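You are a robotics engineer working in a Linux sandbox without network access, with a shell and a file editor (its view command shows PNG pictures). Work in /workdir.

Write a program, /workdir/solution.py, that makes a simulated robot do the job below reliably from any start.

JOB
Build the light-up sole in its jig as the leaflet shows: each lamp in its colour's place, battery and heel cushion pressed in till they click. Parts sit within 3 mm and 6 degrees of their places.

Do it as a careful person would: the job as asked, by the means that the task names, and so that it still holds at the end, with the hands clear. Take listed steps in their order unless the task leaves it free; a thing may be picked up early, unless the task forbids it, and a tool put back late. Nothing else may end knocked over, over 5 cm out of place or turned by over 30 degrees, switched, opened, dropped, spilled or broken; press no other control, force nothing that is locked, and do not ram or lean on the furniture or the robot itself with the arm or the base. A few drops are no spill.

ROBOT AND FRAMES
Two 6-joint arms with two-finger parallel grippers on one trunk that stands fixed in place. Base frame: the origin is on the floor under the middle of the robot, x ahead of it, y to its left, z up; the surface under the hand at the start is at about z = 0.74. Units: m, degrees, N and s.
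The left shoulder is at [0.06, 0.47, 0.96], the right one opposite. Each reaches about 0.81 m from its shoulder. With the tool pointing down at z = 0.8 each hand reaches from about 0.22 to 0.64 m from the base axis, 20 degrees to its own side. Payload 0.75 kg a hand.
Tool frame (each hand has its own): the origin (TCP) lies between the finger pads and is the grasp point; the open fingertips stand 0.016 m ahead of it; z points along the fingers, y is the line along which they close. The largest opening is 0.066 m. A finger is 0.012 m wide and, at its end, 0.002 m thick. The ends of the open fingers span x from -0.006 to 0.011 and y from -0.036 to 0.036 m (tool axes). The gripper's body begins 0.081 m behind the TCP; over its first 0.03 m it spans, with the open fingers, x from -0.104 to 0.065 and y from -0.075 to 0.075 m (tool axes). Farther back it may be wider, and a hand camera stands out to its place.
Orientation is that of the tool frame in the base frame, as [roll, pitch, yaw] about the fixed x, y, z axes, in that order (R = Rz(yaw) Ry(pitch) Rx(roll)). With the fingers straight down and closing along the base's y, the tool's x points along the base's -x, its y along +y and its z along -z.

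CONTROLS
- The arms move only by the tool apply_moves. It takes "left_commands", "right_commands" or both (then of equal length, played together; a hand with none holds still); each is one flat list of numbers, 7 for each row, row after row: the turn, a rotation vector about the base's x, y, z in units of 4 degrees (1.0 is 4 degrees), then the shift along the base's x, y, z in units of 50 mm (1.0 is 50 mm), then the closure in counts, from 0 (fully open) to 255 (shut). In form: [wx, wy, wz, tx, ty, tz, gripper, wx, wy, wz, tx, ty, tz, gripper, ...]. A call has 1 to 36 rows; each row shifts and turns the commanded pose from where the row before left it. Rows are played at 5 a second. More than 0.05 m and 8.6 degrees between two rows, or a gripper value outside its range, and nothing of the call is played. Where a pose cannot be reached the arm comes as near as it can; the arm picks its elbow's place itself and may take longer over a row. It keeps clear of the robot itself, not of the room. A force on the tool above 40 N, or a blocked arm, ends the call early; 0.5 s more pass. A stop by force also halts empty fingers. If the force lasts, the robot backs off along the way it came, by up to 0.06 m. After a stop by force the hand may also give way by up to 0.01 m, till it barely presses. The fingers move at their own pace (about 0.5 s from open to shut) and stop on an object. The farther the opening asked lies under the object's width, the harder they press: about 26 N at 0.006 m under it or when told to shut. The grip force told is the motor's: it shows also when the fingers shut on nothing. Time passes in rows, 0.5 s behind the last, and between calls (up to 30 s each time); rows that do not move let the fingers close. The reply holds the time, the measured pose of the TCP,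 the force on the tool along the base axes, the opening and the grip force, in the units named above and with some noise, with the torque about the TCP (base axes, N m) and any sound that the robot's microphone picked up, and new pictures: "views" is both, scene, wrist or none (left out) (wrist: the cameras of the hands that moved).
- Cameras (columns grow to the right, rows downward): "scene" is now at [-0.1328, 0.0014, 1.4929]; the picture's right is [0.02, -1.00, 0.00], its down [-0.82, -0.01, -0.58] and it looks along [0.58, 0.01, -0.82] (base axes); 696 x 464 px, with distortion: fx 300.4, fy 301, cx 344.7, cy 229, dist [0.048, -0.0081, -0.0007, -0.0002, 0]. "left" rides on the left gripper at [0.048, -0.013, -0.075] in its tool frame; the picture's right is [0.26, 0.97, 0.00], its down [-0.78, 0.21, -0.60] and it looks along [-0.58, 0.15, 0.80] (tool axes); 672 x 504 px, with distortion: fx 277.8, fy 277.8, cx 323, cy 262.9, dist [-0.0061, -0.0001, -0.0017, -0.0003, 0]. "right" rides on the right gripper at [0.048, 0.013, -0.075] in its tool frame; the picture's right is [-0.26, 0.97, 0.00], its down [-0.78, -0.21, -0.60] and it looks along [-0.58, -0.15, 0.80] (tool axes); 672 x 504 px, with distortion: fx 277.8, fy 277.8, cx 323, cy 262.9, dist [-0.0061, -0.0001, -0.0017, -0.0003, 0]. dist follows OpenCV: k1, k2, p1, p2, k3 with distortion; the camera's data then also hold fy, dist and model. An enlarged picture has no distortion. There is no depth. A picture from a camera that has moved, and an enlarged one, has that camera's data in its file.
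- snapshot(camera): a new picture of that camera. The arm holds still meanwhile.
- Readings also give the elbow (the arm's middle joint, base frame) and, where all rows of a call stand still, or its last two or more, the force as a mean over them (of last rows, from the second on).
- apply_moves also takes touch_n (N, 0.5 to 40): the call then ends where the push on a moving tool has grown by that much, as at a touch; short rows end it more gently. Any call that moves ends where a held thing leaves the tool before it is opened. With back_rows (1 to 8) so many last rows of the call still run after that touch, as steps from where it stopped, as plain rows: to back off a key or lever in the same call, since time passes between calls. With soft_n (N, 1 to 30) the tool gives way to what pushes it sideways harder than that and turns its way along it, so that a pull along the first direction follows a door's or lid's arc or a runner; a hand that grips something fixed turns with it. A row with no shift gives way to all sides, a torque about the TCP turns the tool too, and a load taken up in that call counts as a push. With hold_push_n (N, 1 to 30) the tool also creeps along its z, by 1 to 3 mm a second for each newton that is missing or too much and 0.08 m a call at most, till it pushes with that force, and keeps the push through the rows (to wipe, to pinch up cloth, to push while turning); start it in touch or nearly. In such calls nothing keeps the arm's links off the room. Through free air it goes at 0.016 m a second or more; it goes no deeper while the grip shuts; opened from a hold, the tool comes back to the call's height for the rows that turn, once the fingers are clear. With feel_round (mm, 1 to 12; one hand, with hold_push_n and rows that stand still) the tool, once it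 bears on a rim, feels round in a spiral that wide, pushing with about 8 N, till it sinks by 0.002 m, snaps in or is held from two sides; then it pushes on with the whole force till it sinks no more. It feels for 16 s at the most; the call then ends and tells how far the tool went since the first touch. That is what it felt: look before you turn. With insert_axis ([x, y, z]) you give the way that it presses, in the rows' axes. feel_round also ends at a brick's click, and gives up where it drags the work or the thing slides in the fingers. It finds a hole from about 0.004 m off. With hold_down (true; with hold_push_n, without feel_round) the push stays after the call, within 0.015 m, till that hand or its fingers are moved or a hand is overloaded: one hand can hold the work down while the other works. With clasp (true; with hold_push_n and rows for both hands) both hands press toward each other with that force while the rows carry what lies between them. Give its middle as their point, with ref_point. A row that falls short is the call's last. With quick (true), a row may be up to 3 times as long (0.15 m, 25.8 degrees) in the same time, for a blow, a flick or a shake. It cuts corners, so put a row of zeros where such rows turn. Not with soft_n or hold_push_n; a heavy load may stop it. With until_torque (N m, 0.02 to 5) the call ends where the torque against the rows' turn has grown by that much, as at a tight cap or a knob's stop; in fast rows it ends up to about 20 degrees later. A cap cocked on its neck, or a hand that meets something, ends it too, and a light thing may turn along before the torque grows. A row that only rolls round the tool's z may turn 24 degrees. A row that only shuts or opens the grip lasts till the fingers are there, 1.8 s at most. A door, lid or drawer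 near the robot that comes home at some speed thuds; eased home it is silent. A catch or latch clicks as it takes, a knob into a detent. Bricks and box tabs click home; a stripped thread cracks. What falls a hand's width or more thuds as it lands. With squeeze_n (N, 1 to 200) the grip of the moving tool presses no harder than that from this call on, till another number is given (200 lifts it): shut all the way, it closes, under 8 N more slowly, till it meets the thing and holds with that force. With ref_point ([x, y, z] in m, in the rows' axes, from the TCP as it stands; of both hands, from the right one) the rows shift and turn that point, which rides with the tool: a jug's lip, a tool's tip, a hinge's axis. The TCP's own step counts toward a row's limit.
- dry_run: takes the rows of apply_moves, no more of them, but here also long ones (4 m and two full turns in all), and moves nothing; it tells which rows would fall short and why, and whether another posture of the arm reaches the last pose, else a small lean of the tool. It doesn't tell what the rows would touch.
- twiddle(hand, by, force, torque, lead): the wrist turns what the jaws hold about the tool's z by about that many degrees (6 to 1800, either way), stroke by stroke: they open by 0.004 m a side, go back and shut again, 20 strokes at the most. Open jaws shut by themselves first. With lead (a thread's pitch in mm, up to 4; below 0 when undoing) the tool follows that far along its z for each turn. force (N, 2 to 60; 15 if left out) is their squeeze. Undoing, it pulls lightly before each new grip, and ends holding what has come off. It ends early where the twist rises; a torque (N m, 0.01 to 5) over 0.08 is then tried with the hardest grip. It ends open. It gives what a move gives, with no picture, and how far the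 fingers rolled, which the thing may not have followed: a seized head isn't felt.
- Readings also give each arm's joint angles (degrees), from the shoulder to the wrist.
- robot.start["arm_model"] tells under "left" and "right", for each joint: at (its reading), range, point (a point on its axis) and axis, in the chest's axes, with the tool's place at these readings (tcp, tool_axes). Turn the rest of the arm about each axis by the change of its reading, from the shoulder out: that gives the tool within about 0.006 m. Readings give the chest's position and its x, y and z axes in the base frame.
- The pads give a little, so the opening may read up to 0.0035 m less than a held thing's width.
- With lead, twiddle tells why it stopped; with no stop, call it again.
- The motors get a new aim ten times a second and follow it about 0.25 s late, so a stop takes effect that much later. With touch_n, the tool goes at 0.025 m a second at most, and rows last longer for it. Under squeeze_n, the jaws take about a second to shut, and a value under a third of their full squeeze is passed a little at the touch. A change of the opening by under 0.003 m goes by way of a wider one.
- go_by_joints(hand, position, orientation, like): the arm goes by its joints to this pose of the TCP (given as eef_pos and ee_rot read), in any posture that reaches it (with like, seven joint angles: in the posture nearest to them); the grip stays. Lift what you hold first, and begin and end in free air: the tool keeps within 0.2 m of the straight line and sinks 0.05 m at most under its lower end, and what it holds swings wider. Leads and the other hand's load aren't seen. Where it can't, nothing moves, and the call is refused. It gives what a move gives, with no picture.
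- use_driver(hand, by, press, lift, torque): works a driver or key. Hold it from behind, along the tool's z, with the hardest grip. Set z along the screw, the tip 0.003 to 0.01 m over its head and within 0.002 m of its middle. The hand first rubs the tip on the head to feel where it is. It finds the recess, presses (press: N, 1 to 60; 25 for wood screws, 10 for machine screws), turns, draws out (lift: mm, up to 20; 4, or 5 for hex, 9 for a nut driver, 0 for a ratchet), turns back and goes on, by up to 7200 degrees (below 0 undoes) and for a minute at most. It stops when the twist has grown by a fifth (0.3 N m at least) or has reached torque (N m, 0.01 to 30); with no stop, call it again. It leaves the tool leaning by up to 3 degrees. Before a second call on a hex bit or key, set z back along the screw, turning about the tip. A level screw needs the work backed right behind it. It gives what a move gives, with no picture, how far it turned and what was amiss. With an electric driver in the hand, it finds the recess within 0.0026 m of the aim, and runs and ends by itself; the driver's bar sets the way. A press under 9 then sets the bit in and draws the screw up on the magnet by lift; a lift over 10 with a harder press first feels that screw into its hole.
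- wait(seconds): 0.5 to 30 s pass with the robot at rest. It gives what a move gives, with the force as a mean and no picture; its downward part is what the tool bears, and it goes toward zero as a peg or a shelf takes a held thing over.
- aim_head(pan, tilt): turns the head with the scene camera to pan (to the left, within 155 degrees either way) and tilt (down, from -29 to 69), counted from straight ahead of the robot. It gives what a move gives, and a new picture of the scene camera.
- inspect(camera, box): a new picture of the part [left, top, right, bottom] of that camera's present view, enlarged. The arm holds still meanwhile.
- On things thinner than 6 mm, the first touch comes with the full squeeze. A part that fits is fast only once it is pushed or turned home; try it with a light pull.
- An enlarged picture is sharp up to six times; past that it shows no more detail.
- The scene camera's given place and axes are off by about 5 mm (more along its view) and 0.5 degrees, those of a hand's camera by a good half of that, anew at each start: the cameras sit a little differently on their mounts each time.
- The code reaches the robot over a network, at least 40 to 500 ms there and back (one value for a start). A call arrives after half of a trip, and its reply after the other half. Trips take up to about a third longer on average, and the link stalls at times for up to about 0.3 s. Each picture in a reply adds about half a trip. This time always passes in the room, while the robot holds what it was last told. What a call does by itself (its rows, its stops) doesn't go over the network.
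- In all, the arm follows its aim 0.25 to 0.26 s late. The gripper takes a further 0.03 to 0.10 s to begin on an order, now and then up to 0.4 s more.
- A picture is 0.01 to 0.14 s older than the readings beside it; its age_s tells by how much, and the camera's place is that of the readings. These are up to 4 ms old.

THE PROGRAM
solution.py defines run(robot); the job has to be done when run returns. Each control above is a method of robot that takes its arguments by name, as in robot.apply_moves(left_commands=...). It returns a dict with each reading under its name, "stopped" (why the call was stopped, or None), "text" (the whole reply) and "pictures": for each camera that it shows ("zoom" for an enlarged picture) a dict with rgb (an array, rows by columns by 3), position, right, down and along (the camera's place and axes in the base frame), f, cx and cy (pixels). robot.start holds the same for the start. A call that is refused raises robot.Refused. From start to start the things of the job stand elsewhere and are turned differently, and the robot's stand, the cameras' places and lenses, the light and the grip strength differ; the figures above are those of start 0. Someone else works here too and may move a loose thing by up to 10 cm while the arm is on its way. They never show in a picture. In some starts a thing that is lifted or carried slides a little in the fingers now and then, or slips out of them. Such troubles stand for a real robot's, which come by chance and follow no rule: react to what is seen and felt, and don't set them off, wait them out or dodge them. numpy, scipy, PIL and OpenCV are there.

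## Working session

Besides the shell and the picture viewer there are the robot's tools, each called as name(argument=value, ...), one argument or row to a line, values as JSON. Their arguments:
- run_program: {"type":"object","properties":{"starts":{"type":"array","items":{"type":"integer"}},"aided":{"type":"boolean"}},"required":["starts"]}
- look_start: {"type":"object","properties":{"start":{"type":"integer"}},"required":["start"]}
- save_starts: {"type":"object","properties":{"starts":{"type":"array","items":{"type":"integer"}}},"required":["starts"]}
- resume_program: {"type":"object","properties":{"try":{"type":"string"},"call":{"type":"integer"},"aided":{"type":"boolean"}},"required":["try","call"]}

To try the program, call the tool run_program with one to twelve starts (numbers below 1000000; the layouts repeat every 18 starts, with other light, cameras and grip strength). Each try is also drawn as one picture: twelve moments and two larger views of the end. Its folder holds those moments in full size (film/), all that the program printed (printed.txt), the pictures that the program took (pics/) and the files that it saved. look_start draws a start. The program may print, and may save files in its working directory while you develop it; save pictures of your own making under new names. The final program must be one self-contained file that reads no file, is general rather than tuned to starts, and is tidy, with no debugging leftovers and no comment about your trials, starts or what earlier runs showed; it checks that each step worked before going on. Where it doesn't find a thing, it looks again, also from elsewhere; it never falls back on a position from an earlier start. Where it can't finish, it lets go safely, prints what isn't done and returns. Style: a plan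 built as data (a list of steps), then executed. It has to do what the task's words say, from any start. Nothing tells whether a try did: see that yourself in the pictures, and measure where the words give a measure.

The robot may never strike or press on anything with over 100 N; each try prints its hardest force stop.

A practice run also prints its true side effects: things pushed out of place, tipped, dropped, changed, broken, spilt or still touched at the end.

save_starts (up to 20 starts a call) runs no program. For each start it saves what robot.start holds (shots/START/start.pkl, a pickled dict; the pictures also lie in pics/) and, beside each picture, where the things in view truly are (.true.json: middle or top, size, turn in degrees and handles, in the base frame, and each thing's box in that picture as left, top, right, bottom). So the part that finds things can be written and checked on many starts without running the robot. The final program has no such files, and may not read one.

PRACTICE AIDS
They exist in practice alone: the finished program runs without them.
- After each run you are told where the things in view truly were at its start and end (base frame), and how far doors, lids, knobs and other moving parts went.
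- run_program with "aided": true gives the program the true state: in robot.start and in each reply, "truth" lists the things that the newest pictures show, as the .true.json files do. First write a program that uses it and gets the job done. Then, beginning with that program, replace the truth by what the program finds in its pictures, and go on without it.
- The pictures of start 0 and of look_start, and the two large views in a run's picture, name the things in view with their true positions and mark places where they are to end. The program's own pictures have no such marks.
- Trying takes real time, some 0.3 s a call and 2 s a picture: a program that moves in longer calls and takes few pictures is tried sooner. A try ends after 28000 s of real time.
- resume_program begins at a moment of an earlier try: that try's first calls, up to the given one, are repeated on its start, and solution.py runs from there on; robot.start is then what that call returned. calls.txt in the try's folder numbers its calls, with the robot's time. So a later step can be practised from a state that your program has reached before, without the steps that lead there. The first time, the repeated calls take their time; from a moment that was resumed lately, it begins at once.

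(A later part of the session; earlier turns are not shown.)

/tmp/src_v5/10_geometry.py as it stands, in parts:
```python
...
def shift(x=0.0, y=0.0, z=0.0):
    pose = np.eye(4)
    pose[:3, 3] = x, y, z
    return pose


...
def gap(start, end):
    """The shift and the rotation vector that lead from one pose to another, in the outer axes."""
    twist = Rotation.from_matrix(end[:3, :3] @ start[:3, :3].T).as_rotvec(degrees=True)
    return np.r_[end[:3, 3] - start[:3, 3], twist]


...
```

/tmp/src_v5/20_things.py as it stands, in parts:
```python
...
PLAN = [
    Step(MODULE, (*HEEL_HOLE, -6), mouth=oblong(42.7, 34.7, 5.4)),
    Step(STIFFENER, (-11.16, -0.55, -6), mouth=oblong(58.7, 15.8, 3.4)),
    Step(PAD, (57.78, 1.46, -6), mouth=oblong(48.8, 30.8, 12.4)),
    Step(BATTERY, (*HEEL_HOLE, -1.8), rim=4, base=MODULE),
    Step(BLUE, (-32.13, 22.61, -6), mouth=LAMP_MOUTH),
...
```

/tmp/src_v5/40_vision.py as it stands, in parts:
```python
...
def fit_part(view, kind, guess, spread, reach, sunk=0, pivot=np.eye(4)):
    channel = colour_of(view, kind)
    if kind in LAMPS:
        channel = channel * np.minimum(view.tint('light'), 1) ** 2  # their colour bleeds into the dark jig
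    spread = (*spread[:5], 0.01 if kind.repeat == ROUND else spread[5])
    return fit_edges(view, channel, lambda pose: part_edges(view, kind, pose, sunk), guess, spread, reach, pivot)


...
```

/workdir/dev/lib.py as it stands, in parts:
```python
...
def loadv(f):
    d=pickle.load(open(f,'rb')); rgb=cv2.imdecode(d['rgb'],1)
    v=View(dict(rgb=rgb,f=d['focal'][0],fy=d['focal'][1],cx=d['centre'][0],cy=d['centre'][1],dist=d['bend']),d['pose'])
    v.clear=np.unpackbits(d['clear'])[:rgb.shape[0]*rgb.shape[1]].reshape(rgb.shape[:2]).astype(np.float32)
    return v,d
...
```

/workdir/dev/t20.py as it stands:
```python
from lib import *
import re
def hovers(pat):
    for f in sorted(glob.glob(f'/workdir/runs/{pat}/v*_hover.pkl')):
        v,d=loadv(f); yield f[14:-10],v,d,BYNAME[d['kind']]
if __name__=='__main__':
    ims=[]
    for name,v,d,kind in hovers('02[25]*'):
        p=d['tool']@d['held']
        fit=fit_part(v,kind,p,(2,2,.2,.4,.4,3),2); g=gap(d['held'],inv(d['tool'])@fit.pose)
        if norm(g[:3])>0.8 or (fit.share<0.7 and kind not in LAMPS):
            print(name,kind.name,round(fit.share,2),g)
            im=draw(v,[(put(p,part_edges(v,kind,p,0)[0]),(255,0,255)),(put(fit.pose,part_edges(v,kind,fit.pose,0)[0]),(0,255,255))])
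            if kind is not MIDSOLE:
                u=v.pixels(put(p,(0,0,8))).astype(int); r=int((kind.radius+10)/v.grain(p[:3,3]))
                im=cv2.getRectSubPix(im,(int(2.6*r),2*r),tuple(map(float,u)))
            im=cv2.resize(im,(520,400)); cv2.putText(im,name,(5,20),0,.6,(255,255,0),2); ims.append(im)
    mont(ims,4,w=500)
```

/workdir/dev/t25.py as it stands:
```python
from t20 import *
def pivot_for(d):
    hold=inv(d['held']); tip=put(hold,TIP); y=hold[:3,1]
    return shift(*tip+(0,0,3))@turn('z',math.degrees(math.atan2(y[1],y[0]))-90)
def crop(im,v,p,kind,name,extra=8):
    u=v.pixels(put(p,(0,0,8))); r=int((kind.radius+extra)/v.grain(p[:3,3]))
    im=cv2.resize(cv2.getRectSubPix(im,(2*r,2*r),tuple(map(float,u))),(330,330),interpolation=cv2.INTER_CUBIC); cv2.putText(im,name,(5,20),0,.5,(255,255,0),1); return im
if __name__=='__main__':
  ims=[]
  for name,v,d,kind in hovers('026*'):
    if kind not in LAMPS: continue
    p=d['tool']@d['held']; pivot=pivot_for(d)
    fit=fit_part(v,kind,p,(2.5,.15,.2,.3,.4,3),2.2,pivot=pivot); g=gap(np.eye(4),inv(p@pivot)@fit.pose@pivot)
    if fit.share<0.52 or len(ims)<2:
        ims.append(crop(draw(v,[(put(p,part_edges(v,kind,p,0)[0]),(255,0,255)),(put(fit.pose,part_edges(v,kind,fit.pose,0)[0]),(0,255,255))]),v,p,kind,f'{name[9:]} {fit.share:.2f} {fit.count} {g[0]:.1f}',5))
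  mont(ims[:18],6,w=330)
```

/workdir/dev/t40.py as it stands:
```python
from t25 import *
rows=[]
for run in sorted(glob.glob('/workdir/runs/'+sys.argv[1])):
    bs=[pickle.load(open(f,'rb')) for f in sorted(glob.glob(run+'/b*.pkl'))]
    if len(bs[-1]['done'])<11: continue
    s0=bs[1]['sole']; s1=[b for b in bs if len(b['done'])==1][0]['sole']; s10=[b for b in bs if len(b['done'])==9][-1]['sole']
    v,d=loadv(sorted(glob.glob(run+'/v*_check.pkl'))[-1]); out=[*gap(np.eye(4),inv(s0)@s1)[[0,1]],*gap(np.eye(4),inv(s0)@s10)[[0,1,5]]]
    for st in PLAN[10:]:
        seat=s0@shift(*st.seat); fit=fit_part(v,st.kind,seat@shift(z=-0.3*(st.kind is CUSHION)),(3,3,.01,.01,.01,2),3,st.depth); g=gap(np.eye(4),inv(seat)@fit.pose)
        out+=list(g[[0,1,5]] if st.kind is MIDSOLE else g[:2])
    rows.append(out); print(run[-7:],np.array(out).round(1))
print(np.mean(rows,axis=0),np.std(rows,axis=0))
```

run_program(
  starts=[79,80,81,82,83,84,85,86,87,88,89,90],
)

```text
start 79: the program ran to its end; ended at 1125 s after 503 calls; force stops 0; side effects: none; picture: runs/029_start79/film.png
truly, at the start (base frame, m): flasher module middle [0.355, 0.316, 0.745], turned -156.0 degrees; sole stiffener middle [0.654, 0.147, 0.747], turned 161.0 degrees; forefoot pad middle [0.53, 0.415, 0.747], turned 82.0 degrees; lamp capsule middle [0.453, -0.041, 0.747], turned 99.0 degrees; lamp capsule middle [0.357, -0.245, 0.747], turned -130.0 degrees; lamp capsule middle [0.403, 0.056, 0.747], turned -10.0 degrees; lamp capsule middle [0.458, 0.083, 0.747], turned -89.0 degrees; lamp capsule middle [0.401, 0.017, 0.747], turned 105.0 degrees; lamp capsule middle [0.699, -0.207, 0.747], turned -99.0 degrees; midsole middle [0.543, -0.382, 0.748], turned -179.0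 degrees; flasher battery middle [0.396, 0.253, 0.745], turned -109.0 degrees; heel cushion middle [0.526, 0.209, 0.745], turned -50.0 degrees; outsole middle [0.555, 0.03, 0.755], turned -90.0 degrees
truly, at the end (base frame, m): flasher module middle [0.554, 0.101, 0.761], turned -90.0 degrees; sole stiffener middle [0.553, 0.041, 0.763], turned 90.0 degrees; lamp capsule middle [0.586, -0.026, 0.763], turned -92.0 degrees; lamp capsule middle [0.524, -0.026, 0.763], turned -29.0 degrees; lamp capsule middle [0.577, 0.062, 0.763], turned -82.0 degrees; lamp capsule middle [0.529, 0.062, 0.763], turned 116.0 degrees; lamp capsule middle [0.523, 0.018, 0.763], turned -69.0 degrees; midsole middle [0.554, 0.03, 0.77], turned -90.0 degrees; flasher battery middle [0.554, 0.101, 0.766], turned -91.0 degrees; heel cushion middle [0.554, 0.101, 0.78], turned -69.0 degrees
The sole is built.

start 80: the program ran to its end; ended at 843 s after 478 calls; force stops 0; side effects: none; picture: runs/029_start80/film.png
truly, at the start (base frame, m): flasher module middle [0.584, 0.233, 0.745], turned -11.0 degrees; sole stiffener middle [0.638, 0.247, 0.747], turned 89.0 degrees; forefoot pad middle [0.439, 0.154, 0.747], turned 161.0 degrees; lamp capsule middle [0.635, 0.071, 0.747], turned -128.0 degrees; lamp capsule middle [0.329, 0.043, 0.747], turned 136.0 degrees; lamp capsule middle [0.522, -0.187, 0.747], turned 94.0 degrees; lamp capsule middle [0.445, 0.045, 0.747], turned 30.0 degrees; lamp capsule middle [0.553, -0.221, 0.747], turned 139.0 degrees; lamp capsule middle [0.401, -0.044, 0.747], turned 23.0 degrees; midsole middle [0.702, -0.304, 0.748], turned 97.0 degrees; flasher battery middle [0.582, 0.391, 0.745], turned -85.0 degrees; heel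 cushion middle [0.42, 0.331, 0.745], turned -172.0 degrees; outsole middle [0.555, 0.03, 0.755], turned -90.0 degrees
truly, at the end (base frame, m): flasher module middle [0.554, 0.102, 0.761], turned -90.0 degrees; sole stiffener middle [0.553, 0.042, 0.763], turned 90.0 degrees; forefoot pad middle [0.556, -0.027, 0.763], turned 90.0 degrees; lamp capsule middle [0.582, 0.019, 0.764], turned -128.0 degrees; lamp capsule middle [0.523, 0.018, 0.763], turned 146.0 degrees; lamp capsule middle [0.525, -0.025, 0.763], turned 95.0 degrees; lamp capsule middle [0.576, 0.063, 0.763], turned 50.0 degrees; lamp capsule middle [0.529, 0.063, 0.763], turned -160.0 degrees; lamp capsule middle [0.586, -0.025, 0.763], turned 25.0 degrees; midsole middle [0.553, 0.032, 0.77], turned -89.0 degrees; heel cushion middle [0.553, 0.103, 0.78], turned 180.0 degrees
The sole is built.

start 81: the program ran to its end; ended at 1035 s after 570 calls; force stops 0; side effects: none; picture: runs/029_start81/film.png
truly, at the start (base frame, m): flasher module middle [0.518, 0.337, 0.745], turned -86.0 degrees; sole stiffener middle [0.387, 0.316, 0.747], turned -22.0 degrees; forefoot pad middle [0.624, 0.559, 0.747], turned 6.0 degrees; lamp capsule middle [0.485, -0.252, 0.747], turned 65.0 degrees; lamp capsule middle [0.456, 0.08, 0.747], turned 25.0 degrees; lamp capsule middle [0.585, -0.024, 0.747], turned -81.0 degrees; lamp capsule middle [0.635, 0.091, 0.747], turned -78.0 degrees; lamp capsule middle [0.428, 0.19, 0.747], turned -25.0 degrees; lamp capsule middle [0.402, -0.148, 0.747], turned 103.0 degrees; midsole middle [0.649, -0.262, 0.748], turned 85.0 degrees; flasher battery middle [0.448, 0.377, 0.745], turned -133.0 degrees; heel cushion middle [0.395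, 0.489, 0.745], turned 150.0 degrees; outsole middle [0.555, 0.13, 0.755], turned -90.0 degrees
truly, at the end (base frame, m): flasher module middle [0.554, 0.201, 0.761], turned -89.0 degrees; sole stiffener middle [0.553, 0.141, 0.763], turned 90.0 degrees; lamp capsule middle [0.529, 0.162, 0.763], turned 107.0 degrees; lamp capsule middle [0.586, 0.074, 0.763], turned 44.0 degrees; lamp capsule middle [0.524, 0.074, 0.763], turned -31.0 degrees; lamp capsule middle [0.576, 0.163, 0.763], turned -70.0 degrees; lamp capsule middle [0.581, 0.119, 0.763], turned -22.0 degrees; lamp capsule middle [0.523, 0.118, 0.763], turned 104.0 degrees; midsole middle [0.553, 0.13, 0.77], turned -89.0 degrees; heel cushion middle [0.553, 0.201, 0.78], turned 152.0 degrees
Looking again: the right arm was stopped in row 6 (right hand): the held thing left the tool; the commanded pose is now the measured one.
Putting the midsole back: the midsole has slid in the fingers.
The sole is built.

start 82: the program ran to its end; ended at 896 s after 477 calls; force stops 0; side effects: none; picture: runs/029_start82/film.png
truly, at the start (base frame, m): flasher module middle [0.457, 0.099, 0.745], turned -142.0 degrees; sole stiffener middle [0.386, -0.013, 0.747], turned -112.0 degrees; forefoot pad middle [0.609, 0.157, 0.747], turned -41.0 degrees; lamp capsule middle [0.438, -0.157, 0.747], turned 65.0 degrees; lamp capsule middle [0.459, -0.003, 0.747], turned 104.0 degrees; lamp capsule middle [0.568, -0.415, 0.747], turned 150.0 degrees; lamp capsule middle [0.428, -0.093, 0.747], turned -51.0 degrees; lamp capsule middle [0.441, -0.302, 0.747], turned -1.0 degrees; lamp capsule middle [0.311, -0.335, 0.747], turned 97.0 degrees; midsole middle [0.607, -0.3, 0.748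], turned -2.0 degrees; flasher battery middle [0.543, 0.113, 0.745], turned -63.0 degrees; heel cushion middle [0.433, 0.193, 0.745], turned 91.0 degrees; outsole middle [0.555, -0.07, 0.755], turned -90.0 degrees
truly, at the end (base frame, m): flasher module middle [0.554, 0.0, 0.761], turned -90.0 degrees; sole stiffener middle [0.553, -0.06, 0.763], turned -90.0 degrees; forefoot pad middle [0.555, -0.128, 0.763], turned -89.0 degrees; lamp capsule middle [0.581, -0.083, 0.763], turned 66.0 degrees; lamp capsule middle [0.586, -0.126, 0.763], turned 82.0 degrees; lamp capsule middle [0.524, -0.127, 0.763], turned -178.0 degrees; lamp capsule middle [0.576, -0.039, 0.763], turned -38.0 degrees; lamp capsule middle [0.529, -0.039, 0.763], turned 27.0 degrees; lamp capsule middle [0.523, -0.083, 0.763], turned 115.0 degrees; midsole middle [0.554, -0.07, 0.77], turned -89.0 degrees; flasher battery middle [0.554, 0.0, 0.766], turned -92.0 degrees; heel cushion middle [0.553, 0.001, 0.78], turned 62.0 degrees
The sole is built.

start 83: the program ran to its end; ended at 907 s after 507 calls; force stops 0; side effects: none; picture: runs/029_start83/film.png
truly, at the start (base frame, m): flasher module middle [0.547, 0.231, 0.745], turned 154.0 degrees; sole stiffener middle [0.371, -0.056, 0.747], turned -26.0 degrees; forefoot pad middle [0.657, 0.164, 0.747], turned -150.0 degrees; lamp capsule middle [0.376, -0.103, 0.747], turned -60.0 degrees; lamp capsule middle [0.486, -0.22, 0.747], turned 119.0 degrees; lamp capsule middle [0.664, -0.091, 0.747], turned 176.0 degrees; lamp capsule middle [0.514, -0.265, 0.747], turned -133.0 degrees; lamp capsule middle [0.455, -0.06, 0.747], turned -128.0 degrees; lamp capsule middle [0.536, -0.218, 0.747],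 turned 77.0 degrees; midsole middle [0.671, -0.322, 0.748], turned 113.0 degrees; flasher battery middle [0.452, 0.183, 0.745], turned -64.0 degrees; heel cushion middle [0.304, 0.074, 0.745], turned 118.0 degrees; outsole middle [0.555, -0.02, 0.755], turned -90.0 degrees
truly, at the end (base frame, m): flasher module middle [0.555, 0.052, 0.761], turned 90.0 degrees; sole stiffener middle [0.554, -0.008, 0.763], turned 90.0 degrees; forefoot pad middle [0.557, -0.077, 0.763], turned 91.0 degrees; lamp capsule middle [0.53, 0.013, 0.763], turned -35.0 degrees; lamp capsule middle [0.524, -0.031, 0.763], turned 128.0 degrees; lamp capsule middle [0.526, -0.075, 0.763], turned 141.0 degrees; midsole middle [0.554, -0.018, 0.77], turned -90.0 degrees; flasher battery middle [0.555, 0.052, 0.766], turned -90.0 degrees; heel cushion middle [0.554, 0.053, 0.78], turned 138.0 degrees
The sole is built.

start 84: the program ran to its end; ended at 940 s after 484 calls; force stops 0; side effects: none; picture: runs/029_start84/film.png
truly, at the start (base frame, m): flasher module middle [0.392, 0.012, 0.745], turned 134.0 degrees; sole stiffener middle [0.427, -0.104, 0.747], turned -134.0 degrees; forefoot pad middle [0.535, 0.2, 0.747], turned 70.0 degrees; lamp capsule middle [0.307, -0.187, 0.747], turned -176.0 degrees; lamp capsule middle [0.291, -0.14, 0.747], turned 30.0 degrees; lamp capsule middle [0.354, -0.178, 0.747], turned 66.0 degrees; lamp capsule middle [0.406, -0.175, 0.747], turned 77.0 degrees; lamp capsule middle [0.646, -0.165, 0.747], turned 62.0 degrees; lamp capsule middle [0.626, -0.262, 0.747], turned 27.0 degrees; midsole middle [0.516, -0.308, 0.748], turned 119.0 degrees; flasher battery middle [0.612, 0.275, 0.745], turned -65.0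 degrees; heel cushion middle [0.375, 0.196, 0.745], turned -99.0 degrees; outsole middle [0.555, -0.02, 0.755], turned -90.0 degrees
truly, at the end (base frame, m): flasher module middle [0.554, 0.05, 0.761], turned 90.0 degrees; sole stiffener middle [0.553, -0.01, 0.763], turned -90.0 degrees; forefoot pad middle [0.556, -0.079, 0.763], turned 90.0 degrees; lamp capsule middle [0.529, 0.011, 0.763], turned -97.0 degrees; lamp capsule middle [0.523, -0.033, 0.763], turned 50.0 degrees; lamp capsule middle [0.525, -0.077, 0.763], turned 78.0 degrees; lamp capsule middle [0.576, 0.012, 0.763], turned 125.0 degrees; lamp capsule middle [0.586, -0.077, 0.763], turned 34.0 degrees; midsole middle [0.554, -0.021, 0.77], turned -89.0 degrees; heel cushion middle [0.553, 0.05, 0.78], turned -108.0 degrees
Looking again: the forefoot pad is no longer where it was.
The sole is built.

start 85: the program ran to its end; ended at 864 s after 507 calls; force stops 0; side effects: none; picture: runs/029_start85/film.png
truly, at the start (base frame, m): flasher module middle [0.341, 0.285, 0.745], turned -97.0 degrees; sole stiffener middle [0.49, 0.31, 0.747], turned 67.0 degrees; forefoot pad middle [0.657, 0.348, 0.747], turned 22.0 degrees; lamp capsule middle [0.434, 0.047, 0.747], turned -154.0 degrees; lamp capsule middle [0.615, -0.063, 0.747], turned 17.0 degrees; lamp capsule middle [0.41, 0.002, 0.747], turned -44.0 degrees; lamp capsule middle [0.7, 0.194, 0.747], turned 140.0 degrees; lamp capsule middle [0.386, 0.055, 0.747], turned -180.0 degrees; lamp capsule middle [0.536, -0.081, 0.747], turned -172.0 degrees; midsole middle [0.574, -0.269, 0.748], turned -143.0 degrees; flasher battery middle [0.53, 0.492, 0.745], turned -104.0 degrees; heel cushion middle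 [0.461, 0.163, 0.745], turned -55.0 degrees; outsole middle [0.555, 0.13, 0.755], turned -90.0 degrees
truly, at the end (base frame, m): flasher module middle [0.555, 0.201, 0.761], turned -90.0 degrees; sole stiffener middle [0.554, 0.141, 0.763], turned 90.0 degrees; forefoot pad middle [0.556, 0.072, 0.763], turned -90.0 degrees; lamp capsule middle [0.582, 0.118, 0.763], turned -134.0 degrees; lamp capsule middle [0.523, 0.118, 0.763], turned 8.0 degrees; lamp capsule middle [0.577, 0.162, 0.763], turned -24.0 degrees; lamp capsule middle [0.525, 0.074, 0.763], turned 147.0 degrees; lamp capsule middle [0.53, 0.162, 0.763], turned -160.0 degrees; lamp capsule middle [0.586, 0.074, 0.763], turned -146.0 degrees; midsole middle [0.554, 0.13, 0.77], turned -90.0 degrees; flasher battery middle [0.555, 0.201, 0.766], turned -90.0 degrees; heel cushion middle [0.554, 0.201, 0.78], turned -34.0 degrees
The sole is built.

start 86: the program ran to its end; ended at 904 s after 512 calls; force stops 0; side effects: none; picture: runs/029_start86/film.png
truly, at the start (base frame, m): flasher module middle [0.559, 0.358, 0.745], turned -104.0 degrees; sole stiffener middle [0.391, 0.033, 0.747], turned 162.0 degrees; forefoot pad middle [0.672, 0.13, 0.747], turned 123.0 degrees; lamp capsule middle [0.399, -0.206, 0.747], turned -115.0 degrees; lamp capsule middle [0.457, -0.257, 0.747], turned 175.0 degrees; lamp capsule middle [0.648, -0.072, 0.747], turned 148.0 degrees; lamp capsule middle [0.503, -0.229, 0.747], turned 89.0 degrees; lamp capsule middle [0.426, -0.037, 0.747], turned 168.0 degrees; lamp capsule middle [0.574, -0.319, 0.747], turned -17.0 degrees; midsole middle [0.747, -0.295, 0.748], turned -11.0 degrees; flasher battery middle [0.489, 0.32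, 0.745], turned -57.0 degrees; heel cushion middle [0.659, 0.212, 0.745], turned 172.0 degrees; outsole middle [0.555, 0.03, 0.755], turned -90.0 degrees
truly, at the end (base frame, m): sole stiffener middle [0.555, 0.04, 0.763], turned 89.0 degrees; forefoot pad middle [0.556, -0.029, 0.763], turned 91.0 degrees; lamp capsule middle [0.53, 0.062, 0.763], turned -43.0 degrees; lamp capsule middle [0.524, 0.018, 0.763], turned 177.0 degrees; lamp capsule middle [0.525, -0.026, 0.763], turned 141.0 degrees; midsole middle [0.555, 0.031, 0.77], turned -90.0 degrees; flasher battery middle [0.556, 0.1, 0.766], turned -89.0 degrees; heel cushion middle [0.555, 0.102, 0.78], turned 165.0 degrees
The sole is built.

start 87: the program ran to its end; ended at 901 s after 515 calls; force stops 0; side effects: none; picture: runs/029_start87/film.png
truly, at the start (base frame, m): flasher module middle [0.439, 0.112, 0.745], turned -7.0 degrees; sole stiffener middle [0.474, 0.4, 0.747], turned -40.0 degrees; forefoot pad middle [0.427, 0.249, 0.747], turned -153.0 degrees; lamp capsule middle [0.348, -0.005, 0.747], turned 160.0 degrees; lamp capsule middle [0.672, 0.199, 0.747], turned 24.0 degrees; lamp capsule middle [0.329, 0.175, 0.747], turned -7.0 degrees; lamp capsule middle [0.383, 0.11, 0.747], turned -174.0 degrees; lamp capsule middle [0.401, -0.032, 0.747], turned 20.0 degrees; lamp capsule middle [0.647, 0.1, 0.747], turned -53.0 degrees; midsole middle [0.674, -0.166, 0.748], turned 28.0 degrees; flasher battery middle [0.558, 0.529, 0.745], turned -86.0 degrees; heel cushion middle [0.332, 0.411, 0.745], turned 39.0 degrees; outsole middle [0.555, 0.23, 0.755], turned -90.0 degrees
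truly, at the end (base frame, m): flasher module middle [0.553, 0.301, 0.761], turned 91.0 degrees; forefoot pad middle [0.556, 0.173, 0.763], turned 91.0 degrees; lamp capsule middle [0.529, 0.262, 0.763], turned -168.0 degrees; lamp capsule middle [0.586, 0.175, 0.763], turned 34.0 degrees; lamp capsule middle [0.525, 0.174, 0.763], turned -47.0 degrees; lamp capsule middle [0.576, 0.263, 0.763], turned -146.0 degrees; lamp capsule middle [0.581, 0.219, 0.763], turned 50.0 degrees; lamp capsule middle [0.523, 0.218, 0.763], turned -12.0 degrees; midsole middle [0.553, 0.231, 0.77], turned -89.0 degrees; flasher battery middle [0.553, 0.301, 0.766], turned -90.0 degrees; heel cushion middle [0.553, 0.302, 0.78], turned -19.0 degrees
Looking again: the forefoot pad is no longer where it was.
The sole is built.

start 88: the program ran to its end; ended at 941 s after 501 calls; force stops 0; side effects: none; picture: runs/029_start88/film.png
truly, at the start (base frame, m): flasher module middle [0.456, 0.129, 0.745], turned -72.0 degrees; sole stiffener middle [0.377, 0.099, 0.747], turned 145.0 degrees; forefoot pad middle [0.678, 0.231, 0.747], turned -64.0 degrees; lamp capsule middle [0.459, 0.077, 0.747], turned -88.0 degrees; lamp capsule middle [0.427, 0.205, 0.747], turned 109.0 degrees; lamp capsule middle [0.434, -0.083, 0.747], turned -156.0 degrees; lamp capsule middle [0.349, 0.171, 0.747], turned 38.0 degrees; lamp capsule middle [0.616, -0.052, 0.747], turned -148.0 degrees; lamp capsule middle [0.602, -0.156, 0.747], turned 14.0 degrees; midsole middle [0.499, -0.29, 0.748], turned -124.0 degrees; flasher battery middle [0.422, 0.407, 0.745], turned -96.0 degrees; heel cushion middle [0.488, 0.443, 0.745], turned -92.0 degrees; outsole middle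 [0.555, 0.13, 0.755], turned -90.0 degrees
truly, at the end (base frame, m): flasher module middle [0.555, 0.202, 0.761], turned -90.0 degrees; sole stiffener middle [0.554, 0.142, 0.763], turned -91.0 degrees; forefoot pad middle [0.555, 0.073, 0.763], turned -91.0 degrees; lamp capsule middle [0.581, 0.119, 0.763], turned -68.0 degrees; lamp capsule middle [0.585, 0.075, 0.763], turned 100.0 degrees; lamp capsule middle [0.524, 0.075, 0.763], turned -125.0 degrees; lamp capsule middle [0.577, 0.163, 0.763], turned 34.0 degrees; lamp capsule middle [0.529, 0.163, 0.763], turned -89.0 degrees; lamp capsule middle [0.523, 0.119, 0.763], turned 43.0 degrees; midsole middle [0.553, 0.132, 0.77], turned -90.0 degrees; flasher battery middle [0.555, 0.202, 0.766], turned -90.0 degrees; heel cushion middle [0.553, 0.203, 0.78], turned -141.0 degrees
The sole is built.

start 89: the program ran to its end; ended at 862 s after 511 calls; force stops 0; side effects: none; picture: runs/029_start89/film.png
truly, at the start (base frame, m): flasher module middle [0.651, 0.117, 0.745], turned 161.0 degrees; sole stiffener middle [0.333, 0.322, 0.747], turned -59.0 degrees; forefoot pad middle [0.631, 0.549, 0.747], turned 36.0 degrees; lamp capsule middle [0.618, -0.054, 0.747], turned 126.0 degrees; lamp capsule middle [0.442, -0.004, 0.747], turned -82.0 degrees; lamp capsule middle [0.583, -0.08, 0.747], turned -75.0 degrees; lamp capsule middle [0.397, 0.189, 0.747], turned 63.0 degrees; lamp capsule middle [0.435, 0.05, 0.747], turned 124.0 degrees; lamp capsule middle [0.285, -0.041, 0.747], turned -160.0 degrees; midsole middle [0.573, -0.224, 0.748], turned -164.0 degrees; flasher battery middle [0.466, 0.38, 0.745], turned -65.0 degrees; heel cushion middle [0.525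, 0.372, 0.745], turned 23.0 degrees; outsole middle [0.555, 0.13, 0.755], turned -90.0 degrees
truly, at the end (base frame, m): flasher module middle [0.554, 0.201, 0.761], turned 90.0 degrees; sole stiffener middle [0.553, 0.141, 0.763], turned 89.0 degrees; forefoot pad middle [0.556, 0.072, 0.763], turned -91.0 degrees; lamp capsule middle [0.53, 0.162, 0.763], turned -173.0 degrees; lamp capsule middle [0.586, 0.074, 0.763], turned -59.0 degrees; lamp capsule middle [0.525, 0.074, 0.763], turned -43.0 degrees; lamp capsule middle [0.577, 0.162, 0.763], turned 54.0 degrees; lamp capsule middle [0.582, 0.118, 0.763], turned 146.0 degrees; lamp capsule middle [0.524, 0.118, 0.763], turned -130.0 degrees; midsole middle [0.554, 0.129, 0.77], turned -89.0 degrees; flasher battery middle [0.554, 0.201, 0.766], turned -89.0 degrees; heel cushion middle [0.553, 0.2, 0.78], turned 23.0 degrees
The sole is built.

start 90: the program ran to its end; ended at 799 s after 482 calls; force stops 0; side effects: none; picture: runs/029_start90/film.png
truly, at the start (base frame, m): flasher module middle [0.403, 0.099, 0.745], turned 72.0 degrees; sole stiffener middle [0.588, 0.345, 0.747], turned 167.0 degrees; forefoot pad middle [0.655, 0.228, 0.747], turned -148.0 degrees; lamp capsule middle [0.352, -0.193, 0.747], turned 78.0 degrees; lamp capsule middle [0.499, 0.051, 0.747], turned 55.0 degrees; lamp capsule middle [0.535, -0.239, 0.747], turned 109.0 degrees; lamp capsule middle [0.408, -0.029, 0.747], turned 159.0 degrees; lamp capsule middle [0.459, -0.009, 0.747], turned -132.0 degrees; lamp capsule middle [0.444, -0.084, 0.747], turned -163.0 degrees; midsole middle [0.61, -0.269, 0.748], turned -93.0 degrees; flasher battery middle [0.526, 0.207, 0.745],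 turned -64.0 degrees; heel cushion middle [0.482, 0.104, 0.745], turned -2.0 degrees; outsole middle [0.605, 0.03, 0.755], turned -90.0 degrees
truly, at the end (base frame, m): flasher module middle [0.605, 0.1, 0.761], turned 90.0 degrees; sole stiffener middle [0.604, 0.04, 0.763], turned 90.0 degrees; forefoot pad middle [0.606, -0.029, 0.763], turned -90.0 degrees; lamp capsule middle [0.58, 0.061, 0.763], turned 123.0 degrees; lamp capsule middle [0.636, -0.027, 0.763], turned 58.0 degrees; lamp capsule middle [0.575, -0.027, 0.763], turned 148.0 degrees; lamp capsule middle [0.627, 0.061, 0.763], turned 167.0 degrees; lamp capsule middle [0.632, 0.017, 0.763], turned -145.0 degrees; lamp capsule middle [0.574, 0.017, 0.763], turned -152.0 degrees; midsole middle [0.604, 0.03, 0.77], turned -89.0 degrees; flasher battery middle [0.605, 0.1, 0.766], turned -90.0 degrees; heel cushion middle [0.603, 0.101, 0.78], turned -3.0 degrees
The sole is built.
```

```bash
cd /workdir/dev; python3 t40.py '029*'; python3 summ.py 029
```

```text
start79 [-0.1  0.3  0.1 -0.6 -0.4  0.7 -0.4  0.4  0.7 -0.6]
start80 [-0.6 -0.2  0.3 -0.7 -0.2 -1.3 -1.1  0.6 -1.2 -1.5]
start81 [-0.2 -0.5 -0.2 -0.6 -0.6  0.1 -1.6  0.6  0.1 -2. ]
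start82 [ 0.2 -0.4 -0.  -0.5 -0.   0.4 -0.5  0.9  0.5 -1.2]
start83 [ 0.   0.  -1.   0.3  0.3 -1.9 -0.3  0.5 -1.8 -0.6]
start84 [-0.2 -0.1  0.7 -0.7  0.2  1.  -0.9  0.7  1.1 -1.6]
start85 [-0.2  0.1  0.5 -0.3 -0.  -0.  -0.9  0.2 -0.1 -0.8]
start86 [-0.4 -0.3  0.7  0.6 -0.1 -0.2  0.4  0.1 -0.2  0.8]
start87 [ 0.3 -0.4  0.8 -0.2  0.  -0.5 -1.4  0.8 -0.6 -2. ]
start88 [ 0.2  0.1 -0.8 -0.5 -0.8 -1.4 -1.2  0.3 -1.4 -1.3]
start89 [-0.4 -0.2 -0.  -0.4 -0.1  0.9 -0.6  0.9  0.8 -1.3]
start90 [-0.6 -0.5  1.   0.2 -0.2  0.6 -0.8  0.8  0.6 -1.4]
[-0.17 -0.16  0.15 -0.3  -0.16 -0.14 -0.78  0.56 -0.13 -1.13] [0.29 0.26 0.6  0.41 0.3  0.91 0.52 0.26 0.91 0.72]
029_start79
 [365] blue lamp    r c1 t25 d9.5 s13 h(0.9 0.2,-0.1) h(1.0 0.2,-0.0) b(0.9 0.8,0.8) SET n2 z-4.1
029_start80
 [414] midsole      l c0 t25 d12 s8 h(1.0 1.1,0.2) h(1.0 0.0,-0.0) b(0.9 -0.1,0.2) SET n6 z-8.2
029_start81
 [182] blue lamp    l c3 t32 d9.5 s13 h(0.9 1.8,0.1) h(0.9 -0.3,0.0) b(1.0 -0.2,-0.1) SET n3 z-4.7
 [304] red lamp     l c1 t25 d9.5 s13 h(0.9 -0.2,-0.2) h(0.9 0.3,0.0) b(0.9 -0.2,-0.4) SET n3 z-4.8
 [427] midsole      r relay c5 t25 d12 s3 h(1.0 1.0,-1.0) SETBACK the right arm was stopped in row 6 (right hand): the held thin
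 [463] midsole      l c0 t25 d12 s10 h(1.0 0.1,0.5) h(1.0 2.3,-0.2)
029_start82
029_start83
 [321] green lamp   r c1 t25 d9.5 s13 h(0.8 0.3,0.1) h(0.9 0.2,0.0) b(0.9 0.2,-0.3) SET n2 z-4.7
029_start84
 [107] forefoot pad l relay c3 t25 d8 SETBACK the forefoot pad is no longer where it was
 [357] blue lamp    r c1 t25 d9.5 s6 h(1.0 -0.1,0.1) h(0.8 0.2,-0.1) b(0.9 0.8,-0.7) SET n6 z-4.6
029_start85
029_start86
029_start87
 [114] forefoot pad l c1 t25 d8 SETBACK the forefoot pad is no longer where it was
 [121] forefoot pad l c1 t25 d8 s5 h(1.0 -0.1,-0.2) h(1.0 -0.1,0.0) b(1.0 -0.5,1.3) SET n6 z-4.4
 [197] blue lamp    l c1 t18 d9.5 s4 h(1.0 1.3,-0.1) h(0.8 0.0,0.0) b(0.9 0.2,0.8) SET n6 z-4.5
 [229] red lamp     l c1 t25 d9.5 s9 h(0.7 0.5,0.0) h(0.8 0.1,0.0) b(1.0 -0.1,0.6) SET n6 z-3.5
 [368] blue lamp    l c1 t25 d9.5 s13 h(0.9 0.6,-0.1) h(0.8 0.2,0.0) b(0.9 0.2,1.1) SET n4 z-4.1
 [429] midsole      l c1 t25 d12 s7 h(1.0 -0.2,-0.7) h(0.8 -0.1,-0.0) b(1.0 0.1,1.2) SET n6 z-6.4
029_start88
 [374] blue lamp    l c1 t32 d9.5 s5 h(0.8 0.8,-0.1) h(1.0 -0.1,-0.0) b(0.9 -0.4,0.7) SET n7 z-3.3
029_start89
 [79]  stiffener    l c1 t25 d8 s6 h(0.8 0.2,0.0) h(0.9 0.1,-0.2) b(1.0 -0.7,0.1) SET n7 z-5.2
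 [147] battery      l c1 t25 d6 s14 h(1.0 -0.3,-0.0) h(1.0 0.1,-0.0) b(1.0 -1.1,0.8) SET n3 z-4.5 PRESS snap
 [428] midsole      l c0 t25 d12 s7 h(1.0 0.6,0.5) h(1.0 0.1,0.0) b(0.9 -0.4,-0.0) SET n6 z-6.5
029_start90
 [264] green lamp   r c14 t43 d5.5 s9 h(1.0 -0.1,-0.0) h(1.0 -0.0,0.0) b(0.9 0.4,-0.5) SET n1 z-4.0
```

View /workdir/runs/029_start80/film.png

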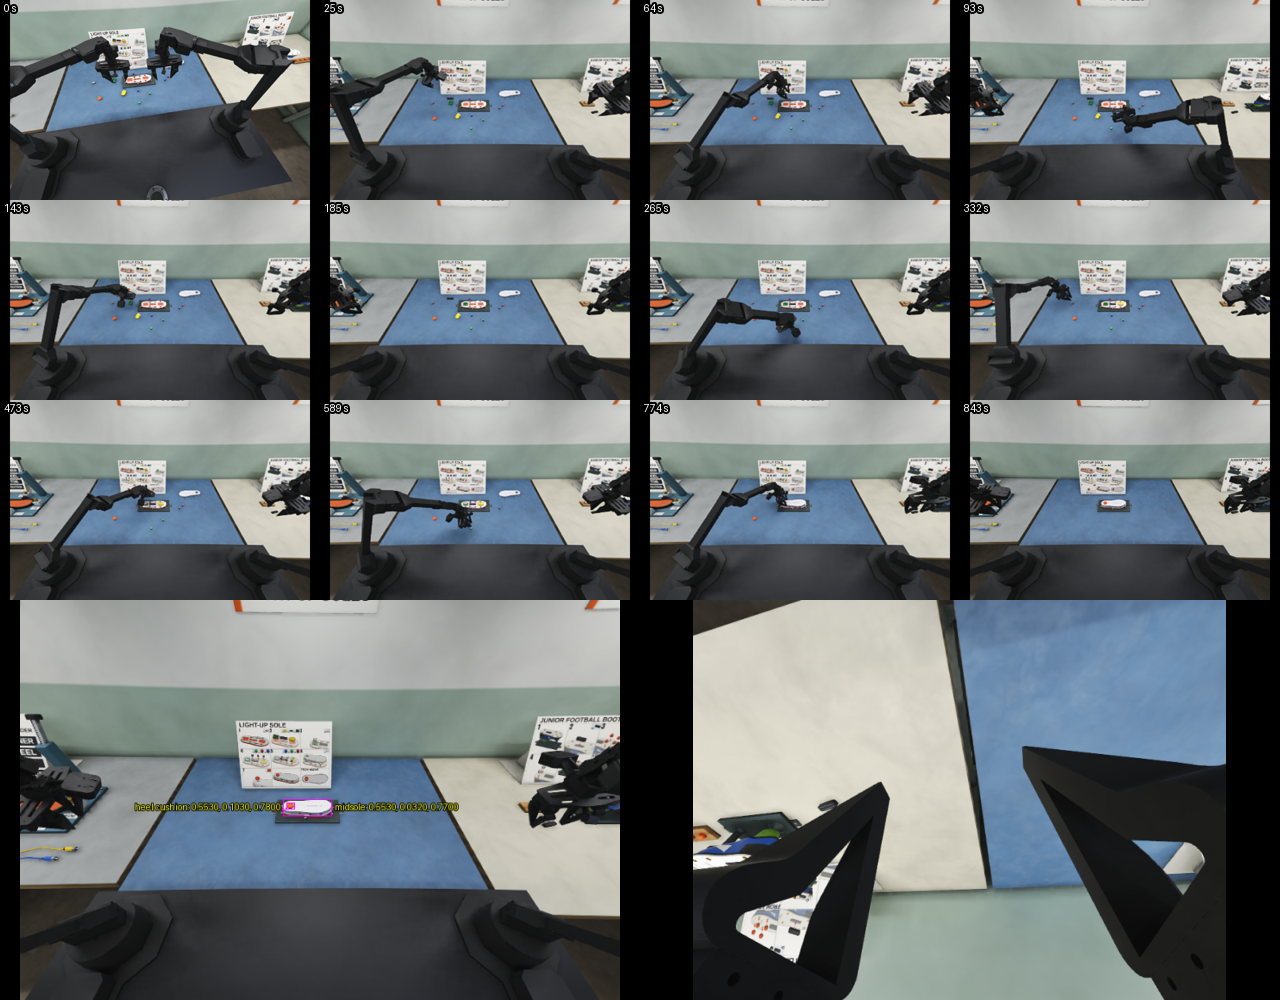

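```bash
cd /workdir/dev; cat > t41.py <<'EOF'
from t25 import *
import re
rows=[]
for run in sorted(glob.glob('/workdir/runs/'+sys.argv[1])):
    bs=[pickle.load(open(f,'rb')) for f in sorted(glob.glob(run+'/b*.pkl'))]
    if len(bs[-1]['done'])<11: continue
    s0=bs[1]['sole']; s10=[b for b in bs if len(b['done'])==9][-1]['sole']
    out=[]
    st=PLAN[10]; seat=s10@shift(*st.seat)
    checks=[loadv(f) for f in sorted(glob.glob(run+'/v*_check.pkl'))[-8:]]
    first=[c for c in checks if c[1]['done']==11][0]
    for v,d in (first,checks[-1]):
        fit=fit_part(v,st.kind,seat,(3,3,.01,.01,.01,2),3,st.depth); g=gap(np.eye(4),inv(seat)@fit.pose)
        out+=list(g[[0,1,5]])
    L=open(run+'/notes.txt').read().split('\n')
    i=max(k for k,l in enumerate(L) if 'SET midsole' in l)
    miss=np.array(re.findall(r'\[([^\[\]]*)\]',L[i])[1].split(),float)
    j=max(k for k in range(i) if ' sink ' in L[k]); m0=np.array(re.findall(r'\[([^\[\]]*)\]',L[j])[1].split(),float)
    side=[l for l in L[:i] if 'PLAN midsole' in l][-1].split()[3]
    out+=[-m0[1],m0[0],m0[5],-miss[1],miss[0],miss[5],miss[2]]
    rows.append(out); print(run[-7:],side[0],np.array(out).round(1))
print(np.mean(rows,axis=0),'\n',np.std(rows,axis=0))
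EOF
python3 t41.py '02[789]*'
```

```text
start55 l [ 1.1 -0.2  0.5  1.1 -0.2  0.5 -0.3 -1.  -0.1 -0.1 -0.3  0.1 -4.2]
start56 l [-0.5 -0.7  0.1 -0.7 -0.9  0.5 -0.6  0.3  0.1 -0.2 -0.4  0.  -7. ]
start57 l [-0.7 -0.5  0.3 -0.7 -0.4  0.1  0.4 -0.6  0.  -0.5 -0.6 -0.1 -8.4]
start58 l [-0.5 -1.   0.1 -0.6 -1.   0.3 -0.2  0.3 -0.3 -1.  -1.1 -0.2 -8.5]
start59 r [ 0.5  0.2  0.4  0.9 -0.4  0.1 -0.1 -0.7 -0.1  0.4  0.4 -0.1 -7.1]
start60 l [-0.2  0.2  0.4 -0.9 -0.5  0.5 -1.  -0.6 -0.1 -1.  -0.4  0.1 -7.4]
start61 l [-0.5 -0.5  1.  -0.8 -0.5  1.  -0.4 -1.  -0.2 -0.6 -0.2 -0.1 -8.3]
start62 l [-0.1 -1.  -0.2 -0.3 -1.   0.4 -0.1  0.  -0.1  0.1 -0.9 -0.3 -8. ]
start63 l [-0.7 -0.7 -0.3 -0.5 -0.8 -0.1 -0.7 -0.2 -0.   0.2 -1.3 -0.1 -7.4]
start64 r [ 0.8 -0.2  0.3  0.3 -0.6  0.6  0.1  0.4  0.  -0.2 -0.4 -0.2 -3.7]
start65 l [-0.6 -0.8 -0.1 -0.9 -1.   0.3 -0.9 -0.6  0.1 -1.5 -0.7 -0.2 -7.8]
start66 l [ 0.  -0.1  0.2  0.1  0.1  0.  -1.  -1.5 -0.  -0.4 -0.1 -0.1 -9.7]
start67 l [ 1.2  0.1  0.3  1.  -0.2  0.6  0.1 -1.  -0.1  0.9  0.   0.  -6.4]
start68 l [-0.1 -0.8  0.3  0.  -0.8  0.4  0.1  0.1 -0.2 -0.5 -0.9 -0.1 -8.9]
start69 l [ 0.4 -0.4  0.1  0.2 -0.5  0.2 -0.1  0.8  0.1  0.4 -0.2 -0.1 -6.6]
start70 l [ 1.2 -1.1 -0.   0.1 -1.4  0.2  0.1 -1.1 -0.   0.8 -1.1 -0.1 -7.2]
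start71 l [ 0.2 -0.   0.2  0.3  0.   0.4 -0.6 -0.6 -0.   0.2 -0.4 -0.1 -7.1]
start72 l [ 1.2  0.5  0.4  1.1  0.2  0.5 -0.2 -1.3  0.1 -0.3  0.3 -0.2 -7.3]
start73 l [-0.1 -0.6  0.7  0.1 -0.6  0.7 -1.2 -1.2  0.  -0.7 -0.   0.  -5.1]
start74 l [-0.  -1.4 -0.1 -0.  -1.1  0.1 -0.6  0.2  0.2 -0.3 -1.6 -0.2 -7.5]
start75 l [-0.4 -0.1  0.3 -0.5 -0.4  0.7 -0.4 -1.  -0.1 -0.4 -0.   0.1 -4.1]
start76 l [ 0.1  0.9  0.4  0.2  0.7  0.3 -0.8  0.  -0.  -0.4  0.1 -0.3 -9. ]
start77 r [ 0.5 -0.   0.3  0.7 -0.2  0.4  0.2 -0.1 -0.2  0.1  0.2  0.  -4.9]
start78 l [-0.4  0.7  0.1  0.   0.1 -0.1 -0.4 -0.6 -0.2 -0.1 -0.2 -0.1 -7.3]
start79 l [ 0.7  0.3  0.6  0.6  0.2  0.8 -0.4 -0.1 -0.1  0.2  0.3 -0.1 -8.2]
start80 l [-0.8 -0.4  0.2 -1.6 -0.4  0.8 -0.4 -0.9 -0.2 -0.7 -0.2  0.1 -8.2]
start81 l [ 1.  -0.7  0.4  0.3 -1.   1.2 -1.3 -1.8 -0.1  0.3 -0.7 -0.2 -8.6]
start82 r [ 0.5  0.4  0.7  0.5 -0.   0.9  0.2 -0.5  0.2  0.5  0.  -0.1 -8.2]
start83 l [-0.8 -0.7  0.  -0.8 -0.6  0.2 -0.1 -0.6 -0.2 -1.  -0.9 -0.1 -8.8]
start84 l [ 0.5 -0.2  0.3  0.3 -0.2  0.5 -0.3 -0.4 -0.  -0.2 -0.3  0.  -8.4]
start85 l [-0.4 -0.2  0.  -0.5 -0.6  0.3 -0.2 -1.1 -0.  -0.4 -0.3 -0.2 -7.2]
start86 l [-1.  -0.1  0.  -0.9 -0.1  0.1 -0.4 -0.6 -0.2 -0.9 -0.3 -0.2 -9.1]
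start87 l [-0.2 -0.9  0.1 -1.3 -1.2  0.8 -0.4 -0.5 -0.2  0.1 -0.7 -0.2 -6.4]
start88 l [ 0.1 -0.2  0.3 -0.6 -0.7  1.1  0.8 -0.4 -0.  -0.5 -0.4  0.1 -7.8]
start89 l [ 1.2  0.4  0.4  0.9 -0.1  1.  -0.1 -0.2  0.2  1.5  1.  -0.  -6.5]
start90 l [-0.6 -0.9  0.8 -0.4 -1.   0.9 -0.6 -0.4 -0.2 -0.9 -0.6 -0.  -9.5]
[ 0.07 -0.3   0.27 -0.09 -0.47  0.48 -0.33 -0.51 -0.06 -0.2  -0.36 -0.08 -7.39] 
 [0.66 0.53 0.27 0.68 0.46 0.34 0.44 0.57 0.13 0.6  0.5  0.11 1.48]
```

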